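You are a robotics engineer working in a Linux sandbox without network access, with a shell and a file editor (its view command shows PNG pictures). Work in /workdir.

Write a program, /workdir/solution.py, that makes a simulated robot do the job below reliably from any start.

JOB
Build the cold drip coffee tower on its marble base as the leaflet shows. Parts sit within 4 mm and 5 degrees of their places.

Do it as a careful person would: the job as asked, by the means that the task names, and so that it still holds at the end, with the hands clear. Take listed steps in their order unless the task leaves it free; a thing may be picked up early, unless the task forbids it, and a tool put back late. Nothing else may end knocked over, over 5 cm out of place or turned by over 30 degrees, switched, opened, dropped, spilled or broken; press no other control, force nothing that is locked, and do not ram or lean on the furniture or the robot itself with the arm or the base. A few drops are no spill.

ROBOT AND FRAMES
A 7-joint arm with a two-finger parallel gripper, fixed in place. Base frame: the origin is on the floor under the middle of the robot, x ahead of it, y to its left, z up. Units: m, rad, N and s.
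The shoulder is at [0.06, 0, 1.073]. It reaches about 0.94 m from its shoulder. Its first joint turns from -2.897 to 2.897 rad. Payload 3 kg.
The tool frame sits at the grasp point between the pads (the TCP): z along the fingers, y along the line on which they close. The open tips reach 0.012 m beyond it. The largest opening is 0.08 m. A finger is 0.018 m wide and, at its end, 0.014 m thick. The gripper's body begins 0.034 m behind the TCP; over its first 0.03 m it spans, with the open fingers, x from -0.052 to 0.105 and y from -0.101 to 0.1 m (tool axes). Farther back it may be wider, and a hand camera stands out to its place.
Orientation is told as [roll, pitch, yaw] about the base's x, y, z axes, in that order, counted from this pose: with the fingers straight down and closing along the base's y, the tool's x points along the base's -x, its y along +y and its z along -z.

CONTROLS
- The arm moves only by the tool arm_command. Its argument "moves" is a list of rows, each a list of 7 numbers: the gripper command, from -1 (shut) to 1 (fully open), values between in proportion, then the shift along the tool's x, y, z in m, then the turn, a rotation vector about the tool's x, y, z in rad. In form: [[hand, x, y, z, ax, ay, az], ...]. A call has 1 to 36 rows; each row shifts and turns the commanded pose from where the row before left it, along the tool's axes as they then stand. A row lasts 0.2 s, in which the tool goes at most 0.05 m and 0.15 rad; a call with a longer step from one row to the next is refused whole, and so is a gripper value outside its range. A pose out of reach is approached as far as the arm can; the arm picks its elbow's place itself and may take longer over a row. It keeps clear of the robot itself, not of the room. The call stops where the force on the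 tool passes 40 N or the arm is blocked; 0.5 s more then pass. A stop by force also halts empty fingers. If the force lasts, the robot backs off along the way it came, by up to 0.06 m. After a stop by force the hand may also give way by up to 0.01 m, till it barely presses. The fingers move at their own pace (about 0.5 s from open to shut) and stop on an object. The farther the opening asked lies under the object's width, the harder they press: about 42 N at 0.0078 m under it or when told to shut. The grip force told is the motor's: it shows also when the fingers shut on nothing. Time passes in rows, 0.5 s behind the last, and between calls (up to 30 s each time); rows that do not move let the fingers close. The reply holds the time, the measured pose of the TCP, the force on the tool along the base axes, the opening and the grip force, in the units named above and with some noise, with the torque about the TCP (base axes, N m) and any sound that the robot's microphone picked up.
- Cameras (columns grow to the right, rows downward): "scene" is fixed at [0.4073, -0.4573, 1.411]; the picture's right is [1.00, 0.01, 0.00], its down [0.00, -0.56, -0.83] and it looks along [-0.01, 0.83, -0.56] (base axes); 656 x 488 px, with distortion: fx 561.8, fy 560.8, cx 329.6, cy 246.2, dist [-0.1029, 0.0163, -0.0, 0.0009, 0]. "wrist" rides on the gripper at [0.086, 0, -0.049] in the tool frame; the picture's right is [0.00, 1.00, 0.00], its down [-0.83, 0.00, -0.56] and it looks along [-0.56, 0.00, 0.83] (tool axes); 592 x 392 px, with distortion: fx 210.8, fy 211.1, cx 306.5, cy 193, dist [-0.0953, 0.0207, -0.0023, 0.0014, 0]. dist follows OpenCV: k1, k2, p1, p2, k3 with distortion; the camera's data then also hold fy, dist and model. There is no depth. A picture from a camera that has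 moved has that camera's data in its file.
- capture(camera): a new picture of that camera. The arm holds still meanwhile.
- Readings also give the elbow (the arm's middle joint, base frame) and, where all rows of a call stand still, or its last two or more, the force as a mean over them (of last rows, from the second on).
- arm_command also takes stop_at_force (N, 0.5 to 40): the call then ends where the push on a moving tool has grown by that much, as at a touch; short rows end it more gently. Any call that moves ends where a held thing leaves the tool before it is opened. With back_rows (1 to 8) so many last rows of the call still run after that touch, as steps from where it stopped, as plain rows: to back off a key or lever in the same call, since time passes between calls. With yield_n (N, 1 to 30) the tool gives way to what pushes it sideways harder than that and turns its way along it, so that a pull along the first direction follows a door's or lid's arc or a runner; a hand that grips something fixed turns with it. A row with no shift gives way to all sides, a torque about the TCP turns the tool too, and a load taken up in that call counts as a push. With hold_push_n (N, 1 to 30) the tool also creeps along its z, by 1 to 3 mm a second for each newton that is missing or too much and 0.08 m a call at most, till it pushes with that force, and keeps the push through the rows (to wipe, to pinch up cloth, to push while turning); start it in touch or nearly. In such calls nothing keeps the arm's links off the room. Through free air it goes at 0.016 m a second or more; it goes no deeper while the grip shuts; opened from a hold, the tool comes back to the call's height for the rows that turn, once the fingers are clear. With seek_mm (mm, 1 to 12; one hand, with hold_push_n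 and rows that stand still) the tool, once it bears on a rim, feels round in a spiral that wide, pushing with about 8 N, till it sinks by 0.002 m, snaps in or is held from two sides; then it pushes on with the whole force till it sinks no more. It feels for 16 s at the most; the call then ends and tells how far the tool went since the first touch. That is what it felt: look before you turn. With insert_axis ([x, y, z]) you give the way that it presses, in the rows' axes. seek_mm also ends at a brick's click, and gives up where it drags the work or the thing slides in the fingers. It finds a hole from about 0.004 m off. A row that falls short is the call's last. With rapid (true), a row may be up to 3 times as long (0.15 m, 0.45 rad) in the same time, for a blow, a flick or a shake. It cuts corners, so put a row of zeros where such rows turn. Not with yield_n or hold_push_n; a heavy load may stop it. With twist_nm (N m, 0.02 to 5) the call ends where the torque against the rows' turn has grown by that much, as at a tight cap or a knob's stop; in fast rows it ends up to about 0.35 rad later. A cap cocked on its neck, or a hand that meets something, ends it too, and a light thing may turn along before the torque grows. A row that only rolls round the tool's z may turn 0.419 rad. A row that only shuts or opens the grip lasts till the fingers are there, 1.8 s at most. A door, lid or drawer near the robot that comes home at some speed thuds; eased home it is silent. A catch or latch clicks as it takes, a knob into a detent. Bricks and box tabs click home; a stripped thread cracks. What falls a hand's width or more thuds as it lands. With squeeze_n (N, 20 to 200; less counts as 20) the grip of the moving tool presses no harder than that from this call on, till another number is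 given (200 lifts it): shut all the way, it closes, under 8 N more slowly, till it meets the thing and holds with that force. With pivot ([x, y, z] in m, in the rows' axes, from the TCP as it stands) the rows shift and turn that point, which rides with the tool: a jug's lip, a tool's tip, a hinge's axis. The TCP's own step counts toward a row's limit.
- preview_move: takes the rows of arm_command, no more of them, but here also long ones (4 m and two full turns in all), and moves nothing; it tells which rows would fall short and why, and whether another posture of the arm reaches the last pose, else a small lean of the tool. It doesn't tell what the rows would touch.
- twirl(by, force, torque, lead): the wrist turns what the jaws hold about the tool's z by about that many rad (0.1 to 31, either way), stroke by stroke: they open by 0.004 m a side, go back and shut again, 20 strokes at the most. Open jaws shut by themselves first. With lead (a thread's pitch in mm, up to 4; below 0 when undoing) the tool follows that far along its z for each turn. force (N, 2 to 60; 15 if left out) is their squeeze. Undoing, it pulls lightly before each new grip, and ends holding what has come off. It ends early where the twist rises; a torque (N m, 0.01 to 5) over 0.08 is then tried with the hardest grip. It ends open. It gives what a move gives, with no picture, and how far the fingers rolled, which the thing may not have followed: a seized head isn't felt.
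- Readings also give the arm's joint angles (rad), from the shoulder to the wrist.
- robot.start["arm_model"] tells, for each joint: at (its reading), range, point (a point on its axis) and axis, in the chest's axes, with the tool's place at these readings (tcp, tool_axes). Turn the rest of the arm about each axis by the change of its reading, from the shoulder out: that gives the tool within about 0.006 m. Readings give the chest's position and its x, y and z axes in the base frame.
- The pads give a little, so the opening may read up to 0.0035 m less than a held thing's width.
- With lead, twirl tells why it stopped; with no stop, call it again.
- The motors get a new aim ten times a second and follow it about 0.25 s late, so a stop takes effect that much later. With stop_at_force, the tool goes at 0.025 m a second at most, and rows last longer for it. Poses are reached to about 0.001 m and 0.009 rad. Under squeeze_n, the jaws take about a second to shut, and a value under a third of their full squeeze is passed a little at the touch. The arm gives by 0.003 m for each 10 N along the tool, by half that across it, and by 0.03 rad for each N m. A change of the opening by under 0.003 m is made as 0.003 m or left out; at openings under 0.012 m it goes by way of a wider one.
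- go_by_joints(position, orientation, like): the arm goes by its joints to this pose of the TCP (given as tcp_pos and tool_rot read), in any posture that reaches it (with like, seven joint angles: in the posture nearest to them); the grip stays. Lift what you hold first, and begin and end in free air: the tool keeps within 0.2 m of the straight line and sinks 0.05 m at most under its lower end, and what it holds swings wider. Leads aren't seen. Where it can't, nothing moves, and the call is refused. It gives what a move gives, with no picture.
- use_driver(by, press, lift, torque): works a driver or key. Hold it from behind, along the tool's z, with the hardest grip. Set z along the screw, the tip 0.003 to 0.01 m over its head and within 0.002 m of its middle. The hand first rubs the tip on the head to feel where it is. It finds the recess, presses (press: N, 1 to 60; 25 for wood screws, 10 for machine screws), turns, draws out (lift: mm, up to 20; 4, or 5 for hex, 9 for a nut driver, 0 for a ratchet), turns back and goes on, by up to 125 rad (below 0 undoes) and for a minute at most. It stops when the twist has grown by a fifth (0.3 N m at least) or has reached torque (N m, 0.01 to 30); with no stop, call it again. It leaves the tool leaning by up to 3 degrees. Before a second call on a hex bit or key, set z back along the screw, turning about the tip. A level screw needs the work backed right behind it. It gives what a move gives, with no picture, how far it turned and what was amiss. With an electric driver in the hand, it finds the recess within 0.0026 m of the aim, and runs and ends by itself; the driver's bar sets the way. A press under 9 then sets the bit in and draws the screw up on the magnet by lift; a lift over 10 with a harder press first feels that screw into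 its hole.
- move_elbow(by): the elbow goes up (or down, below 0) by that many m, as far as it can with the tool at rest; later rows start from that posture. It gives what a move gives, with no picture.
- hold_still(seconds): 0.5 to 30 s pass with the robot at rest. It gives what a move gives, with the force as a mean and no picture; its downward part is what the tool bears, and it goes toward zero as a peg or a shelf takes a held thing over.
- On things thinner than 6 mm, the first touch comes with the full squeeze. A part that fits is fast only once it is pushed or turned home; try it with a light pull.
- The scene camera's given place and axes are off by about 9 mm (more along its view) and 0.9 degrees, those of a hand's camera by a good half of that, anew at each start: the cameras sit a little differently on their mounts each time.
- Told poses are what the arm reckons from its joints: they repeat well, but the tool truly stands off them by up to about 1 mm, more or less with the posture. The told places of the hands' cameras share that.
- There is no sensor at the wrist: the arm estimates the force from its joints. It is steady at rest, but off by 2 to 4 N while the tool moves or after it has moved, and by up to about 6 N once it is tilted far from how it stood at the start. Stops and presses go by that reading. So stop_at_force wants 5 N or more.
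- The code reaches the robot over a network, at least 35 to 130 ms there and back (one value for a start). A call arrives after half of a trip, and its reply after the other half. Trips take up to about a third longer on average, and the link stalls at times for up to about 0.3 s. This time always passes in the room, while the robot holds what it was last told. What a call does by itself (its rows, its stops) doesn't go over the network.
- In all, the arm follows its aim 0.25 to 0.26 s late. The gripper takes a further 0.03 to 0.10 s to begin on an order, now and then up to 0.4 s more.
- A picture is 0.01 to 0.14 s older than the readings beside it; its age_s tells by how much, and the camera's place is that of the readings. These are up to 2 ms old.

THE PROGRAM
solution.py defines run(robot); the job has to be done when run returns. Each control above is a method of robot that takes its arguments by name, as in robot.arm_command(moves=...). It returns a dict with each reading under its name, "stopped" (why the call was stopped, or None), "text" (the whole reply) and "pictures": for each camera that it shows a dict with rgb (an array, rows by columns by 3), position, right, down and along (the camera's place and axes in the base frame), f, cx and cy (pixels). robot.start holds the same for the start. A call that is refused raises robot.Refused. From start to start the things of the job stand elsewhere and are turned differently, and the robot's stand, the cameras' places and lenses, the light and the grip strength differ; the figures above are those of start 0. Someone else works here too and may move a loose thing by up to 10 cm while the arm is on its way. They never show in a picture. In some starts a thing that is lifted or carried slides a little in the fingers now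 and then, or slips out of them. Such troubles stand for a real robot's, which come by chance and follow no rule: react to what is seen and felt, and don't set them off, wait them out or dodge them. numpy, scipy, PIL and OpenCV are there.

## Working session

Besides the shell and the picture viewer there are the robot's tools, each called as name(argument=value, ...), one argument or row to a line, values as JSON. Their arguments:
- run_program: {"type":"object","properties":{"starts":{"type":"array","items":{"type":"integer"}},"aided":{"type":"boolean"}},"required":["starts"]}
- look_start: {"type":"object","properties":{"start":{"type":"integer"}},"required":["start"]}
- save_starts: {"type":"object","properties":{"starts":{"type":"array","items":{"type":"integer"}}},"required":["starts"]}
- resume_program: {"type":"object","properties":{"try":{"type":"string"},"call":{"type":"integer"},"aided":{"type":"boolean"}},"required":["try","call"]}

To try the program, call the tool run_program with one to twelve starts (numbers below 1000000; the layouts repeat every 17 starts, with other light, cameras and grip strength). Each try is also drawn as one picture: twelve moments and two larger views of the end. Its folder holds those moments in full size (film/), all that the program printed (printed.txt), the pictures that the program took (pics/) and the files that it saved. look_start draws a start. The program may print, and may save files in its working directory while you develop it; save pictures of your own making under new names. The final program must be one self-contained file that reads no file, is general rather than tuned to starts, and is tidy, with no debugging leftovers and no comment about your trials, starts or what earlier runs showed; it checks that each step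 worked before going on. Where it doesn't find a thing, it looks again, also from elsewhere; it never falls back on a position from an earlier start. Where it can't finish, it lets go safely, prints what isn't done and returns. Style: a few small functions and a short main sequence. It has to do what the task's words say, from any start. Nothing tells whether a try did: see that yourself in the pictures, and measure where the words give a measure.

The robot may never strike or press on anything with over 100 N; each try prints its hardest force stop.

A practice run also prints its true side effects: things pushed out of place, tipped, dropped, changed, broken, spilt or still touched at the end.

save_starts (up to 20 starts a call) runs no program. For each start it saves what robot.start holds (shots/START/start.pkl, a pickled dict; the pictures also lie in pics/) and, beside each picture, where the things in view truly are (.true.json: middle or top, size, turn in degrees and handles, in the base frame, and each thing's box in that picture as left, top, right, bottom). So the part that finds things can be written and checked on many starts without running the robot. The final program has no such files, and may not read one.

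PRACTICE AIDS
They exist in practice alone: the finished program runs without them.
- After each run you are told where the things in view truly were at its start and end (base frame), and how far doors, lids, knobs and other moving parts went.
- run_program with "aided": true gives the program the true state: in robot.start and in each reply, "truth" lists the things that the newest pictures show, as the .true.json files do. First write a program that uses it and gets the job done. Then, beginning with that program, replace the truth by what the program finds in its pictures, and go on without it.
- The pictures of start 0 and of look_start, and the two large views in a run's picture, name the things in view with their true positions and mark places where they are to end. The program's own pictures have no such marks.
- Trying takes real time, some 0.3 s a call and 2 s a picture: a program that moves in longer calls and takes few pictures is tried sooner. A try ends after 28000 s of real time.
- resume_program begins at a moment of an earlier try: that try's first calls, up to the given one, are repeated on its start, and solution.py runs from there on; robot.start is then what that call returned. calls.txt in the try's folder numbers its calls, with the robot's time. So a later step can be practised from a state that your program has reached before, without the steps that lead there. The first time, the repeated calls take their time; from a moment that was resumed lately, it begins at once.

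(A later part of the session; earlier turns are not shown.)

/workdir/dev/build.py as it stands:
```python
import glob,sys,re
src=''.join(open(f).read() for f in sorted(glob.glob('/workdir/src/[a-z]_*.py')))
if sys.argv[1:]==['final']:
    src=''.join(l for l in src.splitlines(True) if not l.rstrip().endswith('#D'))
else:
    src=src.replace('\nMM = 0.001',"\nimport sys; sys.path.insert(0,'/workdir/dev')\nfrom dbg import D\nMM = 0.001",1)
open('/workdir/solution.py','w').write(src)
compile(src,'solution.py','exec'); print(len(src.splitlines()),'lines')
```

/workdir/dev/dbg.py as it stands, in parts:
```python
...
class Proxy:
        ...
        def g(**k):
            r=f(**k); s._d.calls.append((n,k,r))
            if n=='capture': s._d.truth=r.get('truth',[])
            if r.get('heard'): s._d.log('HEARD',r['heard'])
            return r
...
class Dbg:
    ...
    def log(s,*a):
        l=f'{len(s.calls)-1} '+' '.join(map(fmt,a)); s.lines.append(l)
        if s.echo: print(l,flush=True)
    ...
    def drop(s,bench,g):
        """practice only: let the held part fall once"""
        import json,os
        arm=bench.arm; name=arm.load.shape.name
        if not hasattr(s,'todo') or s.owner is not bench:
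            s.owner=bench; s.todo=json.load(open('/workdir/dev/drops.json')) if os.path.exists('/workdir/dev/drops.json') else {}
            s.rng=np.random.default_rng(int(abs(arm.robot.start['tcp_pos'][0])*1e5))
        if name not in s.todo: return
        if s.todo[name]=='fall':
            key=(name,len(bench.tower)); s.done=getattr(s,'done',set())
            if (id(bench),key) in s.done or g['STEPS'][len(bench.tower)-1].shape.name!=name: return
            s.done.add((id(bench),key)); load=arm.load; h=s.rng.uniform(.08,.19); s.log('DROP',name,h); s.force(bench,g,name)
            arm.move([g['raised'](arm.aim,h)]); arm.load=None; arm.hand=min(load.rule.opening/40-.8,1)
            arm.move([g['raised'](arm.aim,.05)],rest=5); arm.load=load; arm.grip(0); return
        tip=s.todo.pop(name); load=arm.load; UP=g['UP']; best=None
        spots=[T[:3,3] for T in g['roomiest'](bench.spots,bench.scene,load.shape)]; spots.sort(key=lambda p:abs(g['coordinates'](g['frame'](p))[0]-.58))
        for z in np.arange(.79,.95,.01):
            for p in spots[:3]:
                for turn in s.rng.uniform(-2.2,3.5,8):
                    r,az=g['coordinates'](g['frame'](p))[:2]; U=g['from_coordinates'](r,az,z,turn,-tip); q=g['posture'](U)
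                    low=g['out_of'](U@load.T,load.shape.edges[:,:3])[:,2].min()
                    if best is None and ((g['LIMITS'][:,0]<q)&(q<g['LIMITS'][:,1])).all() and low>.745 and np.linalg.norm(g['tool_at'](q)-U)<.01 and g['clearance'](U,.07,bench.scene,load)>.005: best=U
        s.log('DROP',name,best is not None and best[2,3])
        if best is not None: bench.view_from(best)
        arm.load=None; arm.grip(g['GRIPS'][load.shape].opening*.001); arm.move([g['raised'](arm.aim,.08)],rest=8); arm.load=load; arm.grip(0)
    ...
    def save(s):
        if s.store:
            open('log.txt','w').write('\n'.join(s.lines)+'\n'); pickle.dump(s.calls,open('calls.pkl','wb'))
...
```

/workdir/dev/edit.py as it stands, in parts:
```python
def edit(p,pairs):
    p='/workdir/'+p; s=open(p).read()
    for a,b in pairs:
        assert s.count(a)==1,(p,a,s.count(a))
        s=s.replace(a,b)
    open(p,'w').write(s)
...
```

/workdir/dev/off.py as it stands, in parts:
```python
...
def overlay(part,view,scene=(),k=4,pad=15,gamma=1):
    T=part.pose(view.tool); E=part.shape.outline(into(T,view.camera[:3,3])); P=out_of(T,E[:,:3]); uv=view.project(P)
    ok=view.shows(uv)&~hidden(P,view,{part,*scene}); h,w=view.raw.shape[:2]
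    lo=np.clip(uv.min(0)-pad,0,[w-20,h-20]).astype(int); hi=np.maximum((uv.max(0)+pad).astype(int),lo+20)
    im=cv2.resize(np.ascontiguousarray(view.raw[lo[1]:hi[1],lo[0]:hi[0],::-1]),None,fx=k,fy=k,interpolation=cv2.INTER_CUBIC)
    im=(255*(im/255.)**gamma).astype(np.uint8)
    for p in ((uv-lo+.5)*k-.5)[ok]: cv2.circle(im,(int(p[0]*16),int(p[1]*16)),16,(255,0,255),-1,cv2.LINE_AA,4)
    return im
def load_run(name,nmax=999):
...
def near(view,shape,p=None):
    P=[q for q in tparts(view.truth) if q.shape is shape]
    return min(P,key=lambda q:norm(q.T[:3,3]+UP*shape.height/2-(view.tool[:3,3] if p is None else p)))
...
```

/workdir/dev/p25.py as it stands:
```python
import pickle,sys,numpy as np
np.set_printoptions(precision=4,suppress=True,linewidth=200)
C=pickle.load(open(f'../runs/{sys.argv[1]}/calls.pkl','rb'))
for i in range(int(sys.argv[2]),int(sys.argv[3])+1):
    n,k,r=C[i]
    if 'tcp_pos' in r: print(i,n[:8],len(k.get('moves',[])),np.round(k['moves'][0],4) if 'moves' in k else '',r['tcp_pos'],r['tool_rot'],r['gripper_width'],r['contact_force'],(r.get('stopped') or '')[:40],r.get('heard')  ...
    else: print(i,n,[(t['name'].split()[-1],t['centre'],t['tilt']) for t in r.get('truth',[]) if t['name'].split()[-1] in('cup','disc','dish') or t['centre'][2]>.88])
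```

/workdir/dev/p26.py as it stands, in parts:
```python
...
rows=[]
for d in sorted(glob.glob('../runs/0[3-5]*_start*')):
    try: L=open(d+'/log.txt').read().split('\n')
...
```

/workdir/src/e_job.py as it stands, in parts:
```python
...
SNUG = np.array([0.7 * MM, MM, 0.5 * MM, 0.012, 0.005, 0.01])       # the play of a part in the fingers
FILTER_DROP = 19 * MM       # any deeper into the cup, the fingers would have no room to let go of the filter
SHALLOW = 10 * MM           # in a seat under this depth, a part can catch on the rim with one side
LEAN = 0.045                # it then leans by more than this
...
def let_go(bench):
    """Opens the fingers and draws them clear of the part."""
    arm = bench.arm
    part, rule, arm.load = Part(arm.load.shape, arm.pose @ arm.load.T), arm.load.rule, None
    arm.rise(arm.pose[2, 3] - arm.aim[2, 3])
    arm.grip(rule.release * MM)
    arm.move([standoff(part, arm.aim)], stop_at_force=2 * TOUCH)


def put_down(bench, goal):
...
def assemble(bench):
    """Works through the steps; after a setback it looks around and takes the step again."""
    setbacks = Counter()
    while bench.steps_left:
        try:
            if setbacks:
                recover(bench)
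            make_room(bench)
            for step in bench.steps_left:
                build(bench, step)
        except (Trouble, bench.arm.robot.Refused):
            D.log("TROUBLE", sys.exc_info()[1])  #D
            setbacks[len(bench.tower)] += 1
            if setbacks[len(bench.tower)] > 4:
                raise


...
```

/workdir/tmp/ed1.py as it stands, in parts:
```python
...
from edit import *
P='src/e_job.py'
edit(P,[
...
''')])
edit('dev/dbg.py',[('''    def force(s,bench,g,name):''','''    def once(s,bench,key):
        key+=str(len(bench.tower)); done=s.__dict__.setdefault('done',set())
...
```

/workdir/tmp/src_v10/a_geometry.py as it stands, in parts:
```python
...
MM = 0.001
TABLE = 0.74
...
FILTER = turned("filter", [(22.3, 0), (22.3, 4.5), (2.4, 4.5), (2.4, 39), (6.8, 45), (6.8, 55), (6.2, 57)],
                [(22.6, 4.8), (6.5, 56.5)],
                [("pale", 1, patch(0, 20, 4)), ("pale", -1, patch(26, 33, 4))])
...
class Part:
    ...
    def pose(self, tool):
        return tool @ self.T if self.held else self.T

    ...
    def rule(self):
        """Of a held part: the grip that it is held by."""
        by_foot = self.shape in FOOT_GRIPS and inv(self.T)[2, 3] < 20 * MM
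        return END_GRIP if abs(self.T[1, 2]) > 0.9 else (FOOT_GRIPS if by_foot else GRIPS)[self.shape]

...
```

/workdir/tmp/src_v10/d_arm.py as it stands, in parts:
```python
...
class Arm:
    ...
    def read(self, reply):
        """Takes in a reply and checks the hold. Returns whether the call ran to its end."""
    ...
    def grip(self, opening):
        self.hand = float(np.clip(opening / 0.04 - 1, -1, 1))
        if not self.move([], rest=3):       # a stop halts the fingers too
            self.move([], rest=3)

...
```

```bash
cd /workdir; python3 dev/build.py final >/dev/null; for d in runs/054_*; do echo "== ${d#runs/054_}"; awk '/STEP/{s=$3} /HOOK/{h=4; print; next} /TROUBLE|HEARD| seat | group /{print; next} h>0&&/ down | leans /{print; if(/leans/)h=0}' $d/log.txt | cut -c1-105; done; cd dev; sed -i "s/0\[3-5\]\*_start/054_start/" p26.py; python3 p26.py
```

```text
== start238
120 HOOK aside [-2.46 -1.30 0.00] bypass False
126  down 0.793 <-1.7 -0.7 -13.4> [1.80 0.80 6.10]
131  leans True 0.615 <-0.1 0.1 1.8>
227 TROUBLE the shelf is not where it was
322 HOOK drag [-4.41 0.11 0.00]
329  leans False 0 <3.1 1.2 0.1>
403 HOOK aside [-0.70 3.41 0.00] bypass True
409  down 7.28 <-0.8 4.3 -5.9> [-2.80 -1.80 7.20]
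414  leans True 0.0566 <-0.3 0.4 1.1>
== start239
70 TROUBLE the carafe is not where it was
366  group <0.3 -0.0 0.5 y0.4>
366  group <1.1 0.1 0.5 y0.1>
366  seat 0.355 <-0.5 -0.0 0.6> d[1.34 0.70 -0.33] tilt 0.0
387 HOOK aside [1.14 2.57 0.00] bypass False
399  down -0.196 <1.6 1.6 -14.7> [-0.20 -1.50 8.10]
404  leans True 0.269 <-0.4 0.3 0.3>
== start240
370  group <-1.7 0.7 -0.2 y-0.5>
370  group <-1.1 0.9 -0.2 y0.1>
370  seat 0.318 <-1.2 0.9 0.3> d[-0.15 0.06 0.00] tilt 0.0
390 HOOK aside [-0.35 -2.89 0.00] bypass True
397  down 0.048 <-0.9 -1.4 -15.0> [0.30 1.50 8.50]
402  leans True 0.6 <0.1 0.6 -0.5>
719 HEARD thud
719 TROUBLE the lid has slipped out of the fingers
757 HOOK aside [1.29 2.20 0.00] bypass True
766  down 0.533 <0.7 3.0 -15.9> [0.50 -0.10 5.20]
771  leans True 1.06 <-0.3 0.9 -0.8>
== start241
70 TROUBLE the carafe is not where it was
109 HOOK aside [-1.67 1.99 0.00] bypass False
118  down 2.01 <-1.4 0.5 -12.5 T1> [-2.50 -1.60 5.70]
132  down 0.26 <-0.7 0.9 -15.4> [-2.60 -2.00 4.70]
137  leans True 0.562 <-0.2 -0.5 0.1>
378 HOOK aside [0.45 -3.08 0.00] bypass True
383  down 3.46 <0.4 -1.3 -12.4> [-3.40 0.10 6.60]
388  leans True 0.277 <-0.0 0.3 -0.0>
700 TROUBLE the lid has slipped out of the fingers
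== start242
81 HOOK aside [1.32 2.58 0.00] bypass True
90  down 1.68 <1.7 2.5 -14.7> [-3.60 0.40 4.90]
95  leans True 0.805 <0.2 -0.5 0.1 T2>
340  group <0.6 0.5 -0.4 y0.5>
340  group <1.0 -0.4 -0.4 y-0.5>
340  seat 0.337 <0.5 0.2 -0.7> d[0.61 0.60 0.28] tilt 0.0
684 HOOK aside [3.04 1.23 0.00] bypass True
689  down 5.06 <3.6 0.9 -11.8> [0.20 0.80 4.60]
694  leans True 5.69 <0.5 -0.1 -0.2 T5>
694 TROUBLE the lid sits askew
== start243
382 HOOK aside [-1.52 2.41 0.00] bypass False
386  down 6.63 <-1.6 2.7 -8.8> [-1.10 0.30 2.20]
399  down -0.377 <0.9 0.3 -14.7> [-1.20 -0.30 4.90]
404  leans True 0.525 <-0.1 0.3 0.2>
709 HOOK aside [-2.63 1.91 0.00] bypass False
713  down 6.57 <-2.9 2.4 -8.7 T1> [-2.10 0.60 6.00]
722  down 0.973 <1.0 0.4 -14.4 T2> [-0.80 0.50 6.10]
727  leans True 0.551 <-0.3 -0.0 0.7>
== start244
88 HOOK aside [3.36 0.72 0.00] bypass True
93  down 2.37 <3.3 2.5 -12.7> [-4.40 -1.20 3.10]
98  leans True 0.295 <-0.0 0.9 0.8 T2>
280 HOOK drag [0.13 5.52 0.00]
287  leans False 0 <0.4 -3.7 0.9>
303  group <0.5 0.6 0.9 y0.1>
303  group <0.3 1.3 0.9 y-0.3>
303  seat 0.455 <0.1 0.9 0.6> d[-0.26 0.67 -0.32] tilt 0.0
372 HOOK aside [1.85 -2.44 0.00] bypass True
380  down 6.95 <3.3 -0.8 -7.5> [-0.30 -0.60 4.20]
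385  leans True 8.54 <1.6 0.9 -0.6 T8>
385 TROUBLE the dish sits askew
== start245
121 HOOK aside [2.50 -2.06 0.00] bypass False
128  down 1.99 <1.9 -0.2 -13.0> [-4.60 0.10 8.90]
133  leans True 0.573 <-1.1 1.0 0.3 T2>
300 HOOK drag [-2.62 5.31 0.00]
307  leans False 0 <1.9 -5.3 1.3>
323  group <-0.2 -0.7 1.3 y0.3>
323  group <-1.0 -0.2 1.3 y0.4>
323  seat 0.435 <-0.1 -0.2 0.2> d[-0.17 0.95 -1.03] tilt 0.0
786 HOOK aside [-0.15 3.32 0.00] bypass False
794  down 7.93 <-0.2 4.2 -7.8> [-1.50 2.00 2.00]
808  down 0.878 <0.3 -0.5 -13.7> [-2.20 0.40 4.20]
813  leans True 1.23 <-0.3 0.6 -1.1>
== start246
86 HOOK aside [3.00 -1.34 0.00] bypass True
92  down 3.07 <2.5 -0.7 -10.5> [-2.40 2.00 4.40]
97  leans True 0.296 <-0.4 -0.4 1.2>
337 HEARD thud
337 TROUBLE the dish has slipped out of the fingers
369 TROUBLE the dish has slipped out of the fingers
403 TROUBLE the dish has slipped out of the fingers
== start255
118 HOOK aside [2.61 -2.13 0.00] bypass True
128  down 2.85 <0.7 -0.8 -13.0> [-4.00 1.40 4.90]
133  leans True 0.189 <-1.2 0.9 -0.2>
372 HOOK aside [-2.62 -0.58 0.00] bypass False
380  down 0.237 <-1.7 -0.2 -15.5> [0.80 -1.20 3.50]
385  leans True 0.38 <-1.3 0.7 -0.6>
690 TROUBLE the lid has slipped out of the fingers
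732 HOOK aside [-2.79 0.42 0.00] bypass True
742  down -0.0155 <-3.9 1.1 -16.3> [-0.60 -1.90 5.20]
747  leans True 0.724 <-1.2 0.6 -0.2>
054:238 [12.3, 16.5, 16.5] [1.2, 1.4] rot 0.000 mv [1. 0.] off [0.8 0.7]   0.374
054:239 [12.3, 15.3, 15.3] [1.2, 1.4] rot 0.002 mv [1. 0.] off [1.4 0.7]   0.0798
054:240 [12.5, 15.2, 15.2] [1.2, 1.4] rot 0.007 mv [ 0. -1.] off [-1.   0.6]   0.0815
054:241 [12.5, 15.5, 15.5] [1.4, 1.3] rot 0.000 mv [0. 0.] off [0.1 0.9]   0.383
054:242 [12.5, 15.4, 15.4] [1.2, 1.3] rot 0.000 mv [-2.  0.] off [ 0.2 -0.1]   0.0795
054:243 [12.4, 16.5, 16.5] [1.1, 1.4] rot 0.002 mv [0. 0.] off [0.5 0.3]   0.363
054:244 [12.3, 16.2, 16.2] [1.2, 1.3] rot 0.006 mv [0. 0.] off [-0.7  0.3]   0.295
054:245 [12.5, 15.6, 15.6] [1.2, 1.4] rot 0.000 mv [0. 0.] off [-0.7  0.3]   0.481
054:246 [12.4, 15.8, 16.2] [1.7, 1.4] rot 0.001 mv [0. 1.] off [0.2 0.1]   0.409
054:255 [12.5, 15.8, 15.6] [1.2, 1.4] rot 0.007 mv [ 1. -1.] off [-0.7  0.6]   0.381
```

```bash
cd /workdir/dev; cat > p32.py <<'EOF'
from off import *
import re
ims=[]
for name in ('054_start239','054_start240','054_start242','054_start241'):
    L=open(f'../runs/{name}/log.txt').read().split('\n'); k=[i for i,l in enumerate(L) if re.match(r'\d+ STEP 6',l)][0]
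    l=[l for l in L[k:] if ' placed ' in l][0]; i=int(l.split()[0]); print(name,l)
    job,V,C=load_run(name); v=V[i]; p=near(v,FILTER)
    print([(t['name'].split()[-1],t['centre'],t['tilt']) for t in v.truth if t['name'].split()[-1] in('cup','disc')],v.opening,v.tool[:3,3],C[i][2]['pictures']['wrist'].get('age_s'))
    ims.append(cv2.resize(overlay(p,v,pad=30),(300,360))); del job,V,C
cv2.imwrite('../tmp/p1.png',np.hstack(ims))
EOF
OMP_NUM_THREADS=1 timeout 400 python3 p32.py
```

```text
054_start239 350  placed 0.0798 <-0.0 0.3 -38.0> d[0.25 0.08 0.00] tilt 0.0Traceback (most recent call last):
  File "/workdir/dev/p32.py", line 8, in <module>
    print([(t['name'].split()[-1],t['centre'],t['tilt']) for t in v.truth if t['name'].split()[-1] in('cup','disc')],v.opening,v.tool[:3,3],C[i][2]['pictures']['wrist'].get('age_s'))
                                                                                                                     ^^^^^^^^^
AttributeError: 'View' object has no attribute 'opening'
```

View /workdir/tmp/p1.png

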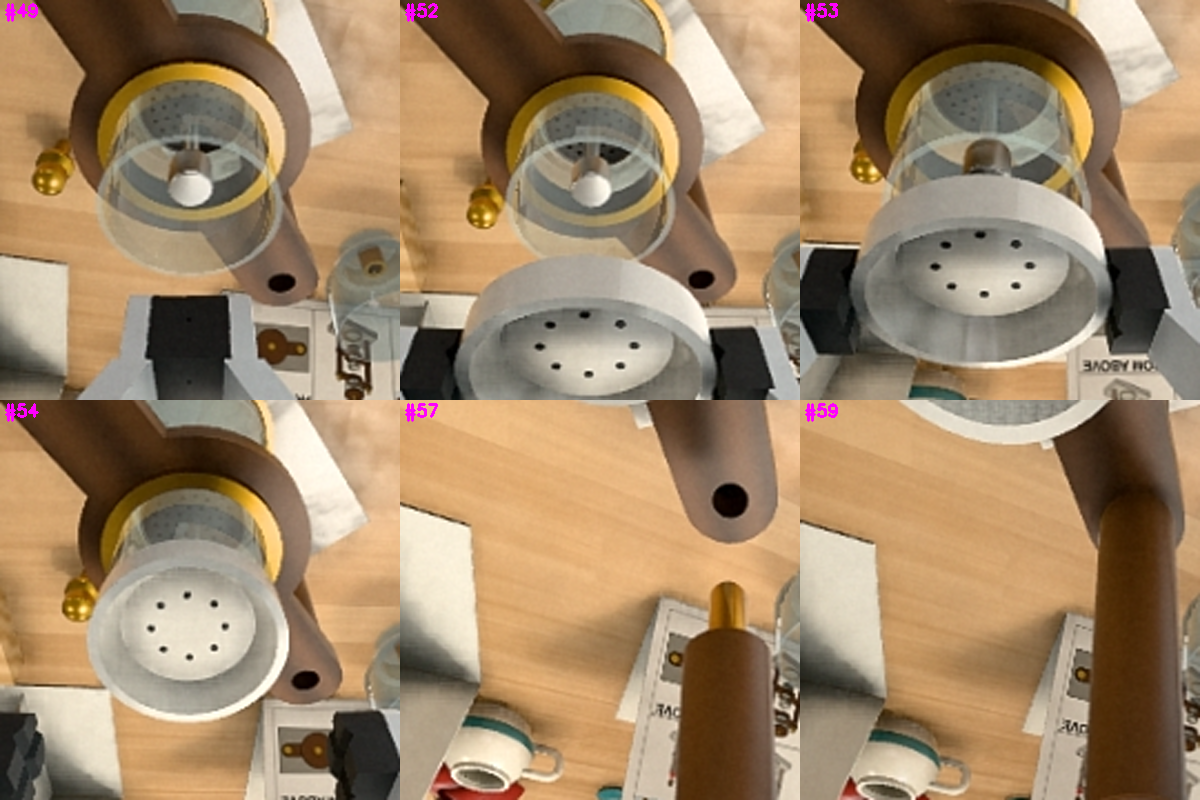

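```bash
cd /workdir/dev; sed -i 's/v.opening,//' p32.py; OMP_NUM_THREADS=1 timeout 400 python3 p32.py; python3 p25.py 054_start239 344 353 | cut -c1-170
```

```text
054_start239 350  placed 0.0798 <-0.0 0.3 -38.0> d[0.25 0.08 0.00] tilt 0.0
[('cup', [0.283, 0.522, 0.933], 0), ('disc', [0.283, 0.522, 0.929], 0)] [0.2831 0.5219 0.9805] 0.096
054_start240 354  placed 0.0815 <-1.1 1.4 -39.7> d[-0.13 0.27 0.00] tilt 0.0
[('cup', [0.562, 0.122, 0.934], 0), ('disc', [0.562, 0.122, 0.93], 0)] [0.5606 0.1225 0.9806] 0.039
054_start242 324  placed 0.0795 <1.5 -0.1 -39.9> d[-0.01 -0.08 0.00] tilt 0.0
[('cup', [0.438, 0.116, 0.934], 0), ('disc', [0.438, 0.116, 0.93], 0)] [0.4388 0.1158 0.9801] 0.099
054_start241 354  placed 0.383 <-0.8 -0.2 0.1> d[0.18 0.28 0.00] tilt 0.0
[('cup', [0.344, 0.45, 0.894], 0), ('disc', [0.345, 0.451, 0.89], 0)] [0.344  0.4508 0.9819] 0.064
344 arm_comm 1 [-1.      0.      0.      0.0025  0.     -0.     -0.    ] [0.283, 0.5228, 0.9437] [-0.002, -0.005, 1.223] 0.0123 [-0.1, 0.5, 1.4]  
345 arm_comm 1 [-1.      0.      0.      0.0025  0.     -0.     -0.    ] [0.2834, 0.5227, 0.9414] [-0.002, -0.005, 1.223] 0.0123 [0.2, 0.6, 0.9]  
346 arm_comm 1 [-1.      0.      0.      0.0003  0.     -0.     -0.    ] [0.2834, 0.5227, 0.9409] [-0.002, -0.005, 1.223] 0.0123 [-0.1, 0.6, 0.8]  
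347 arm_comm 3 [-0.6  0.   0.   0.   0.   0.   0. ] [0.2835, 0.5226, 0.9413] [-0.004, -0.005, 1.223] 0.0153 [0.4, -0.1, 2.2]  
348 arm_comm 1 [-0.6    -0.0001 -0.     -0.0216  0.     -0.     -0.    ] [0.2828, 0.5219, 0.9614] [-0.004, -0.005, 1.223] 0.0153 [0.3, -0.4, 0.5]  
349 arm_comm 3 [-0.6     0.0001  0.0002 -0.0184  0.0025 -0.0005  0.0044] [0.2831, 0.5219, 0.9805] [-0.004, -0.005, 1.223] 0.0153 [0.7, 0.8, 1.3]  
350 capture [('shelf', [0.283, 0.522, 0.886], 0), ('cup', [0.283, 0.522, 0.933], 0), ('disc', [0.283, 0.522, 0.929], 0), ('dish', [0.032, 0.595, 0.749], 0)]
351 arm_comm 3 [-1.     -0.0001 -0.0003  0.0009  0.      0.      0.    ] [0.2831, 0.5219, 0.9801] [-0.004, -0.005, 1.223] 0.0 [0.2, 0.4, 2.3]  
352 go_by_jo 0  [0.2835, 0.5223, 0.9802] [0.002, 0.099, 0.066] 0.0 [0.0, -0.3, 2.4]  
353 arm_comm 3 [-1.  0.  0.  0. -0.  0.  0.] [0.2835, 0.5223, 0.9803] [0.002, 0.098, 0.07] 0.0 [0.1, -0.4, 2.3]  
```

View /workdir/tmp/p1.png

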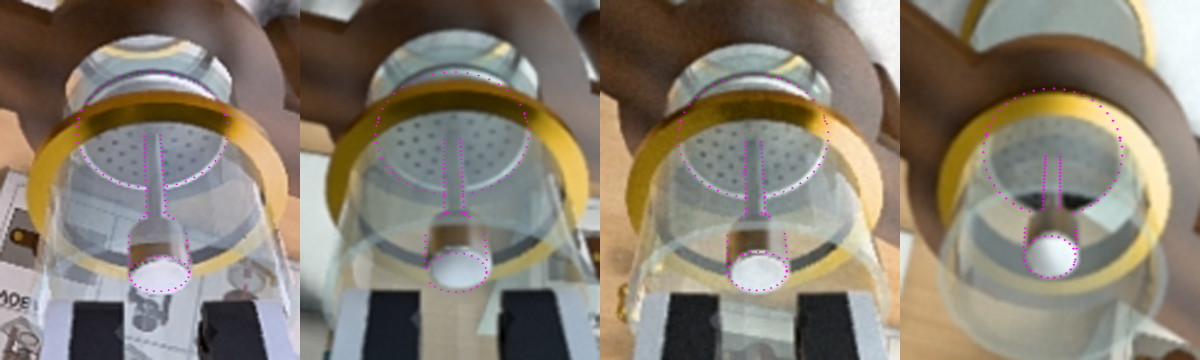

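```bash
cd /workdir; cat > tmp/ed2.py <<'EOF'
import sys; sys.path.insert(0,'dev')
from edit import *
P='src/e_job.py'
edit(P,[
('''FILTER_DROP = 19 * MM       # any deeper into the cup, the fingers would have no room to let go of the filter
''','''FILTER_DROP = 22 * MM       # the filter is let go from the cup's rim: inside, the fingers have no room to open
'''),
('''    arm.grip(rule.release * MM)
''','''    arm.grip(rule.release * MM)
    if part.shape is FILTER and arm.pose[2, 3] > TABLE + 0.1:       # open, they could catch in the cup's mouth
        arm.grip(0)
'''),
])
EOF
python3 tmp/ed2.py; echo '{}' > dev/drops.json; python3 dev/build.py; grep -n 'TROUBLE\|width\|STEP' runs/054_start246/log.txt | sed -n 12,26p;  dev/show.sh 054_start238 196 262
```

```text
1484 lines
186:285  width 0.0124 [-0.70 0.50 0.60]
219:320 STEP 7 dish 17 [0.23 -0.00]
230:335  width 0.054 [-0.40 1.20 2.00]
234:337 TROUBLE the dish has slipped out of the fingers
237:354 STEP 7 dish 15 [0.25 -0.00]
245:367  width 0.0538 [-1.30 1.10 1.70]
248:369 TROUBLE the dish has slipped out of the fingers
251:386 STEP 7 dish 32.4 [0.78 -0.00]
261:401  width 0.0537 [0.10 1.30 0.90]
264:403 TROUBLE the dish has slipped out of the fingers
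267:420 STEP 7 dish 16.7 [1.31 -0.00]
278:435  width 0.0543 [-1.80 0.80 0.60]
297:457 STEP 8 post 11.5 [-0.65 0.60]
308:473  width 0.0258 [-3.10 0.50 0.00]
334:500 STEP 9 post 19.8 [-0.06 -0.00]
197  held 0.689 <-0.2 -0.4 1.2> d[0.25 -0.05 -0.13] tilt 0.1  
216  down 0.617 <1.1 -0.3 -32.6> [-0.80 1.20 4.40]
221  leans False 0 <0.4 -0.7 0.8>
221  placed 0.669 <0.6 -0.4 0.8> d[0.23 0.28 0.00] tilt 0.0
221 STEP 4 shelf 35.5 [-0.37 -0.00]
225  seen 0.827 <0.7 0.7 0.7 y-0.0>
227  seen 0.0439 <69.6 -27.3 0.8 y-0.0>
227 TROUBLE the shelf is not where it was
243 tower followed <0.5 -0.1 1.3 y-0.3>
243 found ((shelf <-0.4 0.3 0.5 y0.4>)) missing ()
243 STEP 4 shelf 24.4 [-0.46 -0.00]
249  seen 0.81 <0.0 0.3 0.7 y0.2>
251  seen 0.753 <0.1 0.3 0.9 y0.2>
257  width 0.0147 [-0.80 0.50 0.50]
258  placing 40 [1.31 0.00]
```

```bash
cd /workdir/dev; for r in "335 337" "367 369" "401 403" "435 438"; do python3 p25.py 054_start246 $r | cut -c1-200; done; cd ..; for d in runs/0[3-5]*; do [ -f $d/log.txt ] && ! grep -q 'DROP' $d/log.txt && echo "$(grep -c ' width ' $d/log.txt) $(grep -o 'the [a-z]* has slipped' $d/log.txt | awk '{printf $2" "}')"; done | awk '{n+=$1; if(NF>1){$1=""; printf "%s;",$0}} END{print "\n",NR,"runs",n,"grips"}'
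```

```text
335 arm_comm 3 [-1.  0.  0.  0.  0.  0.  0.] [0.1417, 0.566, 0.7598] [-0.002, 0.002, 1.648] 0.054 [-0.4, 1.2, 2.0]  
336 arm_comm 1 [-1.     0.     0.    -0.035  0.     0.     0.   ] [0.1414, 0.5657, 0.7947] [-0.002, 0.002, 1.648] 0.054 [-0.5, 1.3, -0.1]  
337 arm_comm 8 [-1.      0.      0.0003  0.0003  0.002   0.002   0.0014] [0.1415, 0.5657, 0.9379] [-0.004, 0.0, 1.649] 0.0 [-2.1, 0.8, 0.2] stopped in row 5: the held thing left th thud
367 arm_comm 3 [-1.  0.  0.  0.  0.  0.  0.] [0.1546, 0.571, 0.7603] [-0.002, 0.0, 1.653] 0.0538 [-1.3, 1.1, 1.7]  
368 arm_comm 1 [-1.     0.     0.    -0.035  0.     0.    -0.   ] [0.1544, 0.57, 0.7951] [-0.002, 0.0, 1.653] 0.0538 [-1.3, 0.0, -0.3]  
369 arm_comm 8 [-1.      0.0008  0.0001  0.0004  0.002  -0.     -0.0036] [0.1547, 0.5697, 0.8873] [-0.004, 0.0, 1.655] 0.0 [-0.6, -0.7, -0.1] stopped in row 4: the held thing left th 
401 arm_comm 3 [-1.  0.  0.  0.  0.  0.  0.] [0.1551, 0.5696, 0.7596] [0.0, 0.0, 2.178] 0.0537 [0.1, 1.3, 0.9]  
402 arm_comm 1 [-1.     0.     0.    -0.035  0.     0.     0.   ] [0.1554, 0.5693, 0.7953] [0.0, 0.0, 2.178] 0.0537 [-0.1, 0.3, 0.5]  
403 arm_comm 8 [-1.      0.0005  0.0001 -0.0004  0.      0.      0.0044] [0.156, 0.5692, 0.9185] [0.0, 0.0, 2.178] 0.0 [-1.2, 2.1, -0.2] stopped in row 5: the held thing left th 
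435 arm_comm 3 [-1.  0.  0.  0.  0.  0.  0.] [0.1587, 0.5714, 0.7601] [0.0, -0.002, 2.698] 0.0543 [-1.8, 0.8, 0.6]  
436 arm_comm 1 [-1.     0.     0.    -0.035  0.     0.    -0.   ] [0.1586, 0.5712, 0.7952] [0.0, -0.002, 2.698] 0.0543 [0.6, 0.2, 0.1]  
437 arm_comm 8 [-1.     -0.      0.0002 -0.      0.     -0.002   0.0024] [0.1582, 0.5709, 0.9944] [0.0, -0.002, 2.698] 0.0543 [-1.8, 2.0, 0.0]  
438 go_by_jo 0  [0.2623, 0.5852, 0.9959] [0.002, -0.002, 1.931] 0.0543 [-1.0, 1.7, 1.0]  
 carafe post; shelf; dish; lid; lid; dish dish dish; lid;
 29 runs 448 grips
```

```bash
cd /workdir; cat > tmp/ed3.py <<'EOF'
import sys; sys.path.insert(0,'dev')
from edit import *
edit('src/e_job.py',[('setbacks[len(bench.tower)] > 4','setbacks[len(bench.tower)] > 6')])
edit('dev/dbg.py',[("        if name not in s.todo: return\n","        if s.todo.get('stop')==len(bench.tower): del g['STEPS'][s.todo['stop']:]; bench.__class__.steps_left=property(lambda b:[])\n        if name not in s.todo: return\n"),
("        l=f'{len(s.calls)-1} '","        if a[0]=='STEP' and a[1]>getattr(s,'todo',{}).get('stop',99): s.save(); raise SystemExit\n        l=f'{len(s.calls)-1} '")])
edit('dev/dbg.py',[("        if s.todo.get('stop')==len(bench.tower): del g['STEPS'][s.todo['stop']:]; bench.__class__.steps_left=property(lambda b:[])\n","")])
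EOF
python3 tmp/ed3.py; echo '{"stop":6}' > dev/drops.json; python3 dev/build.py
```

```text
1484 lines
```

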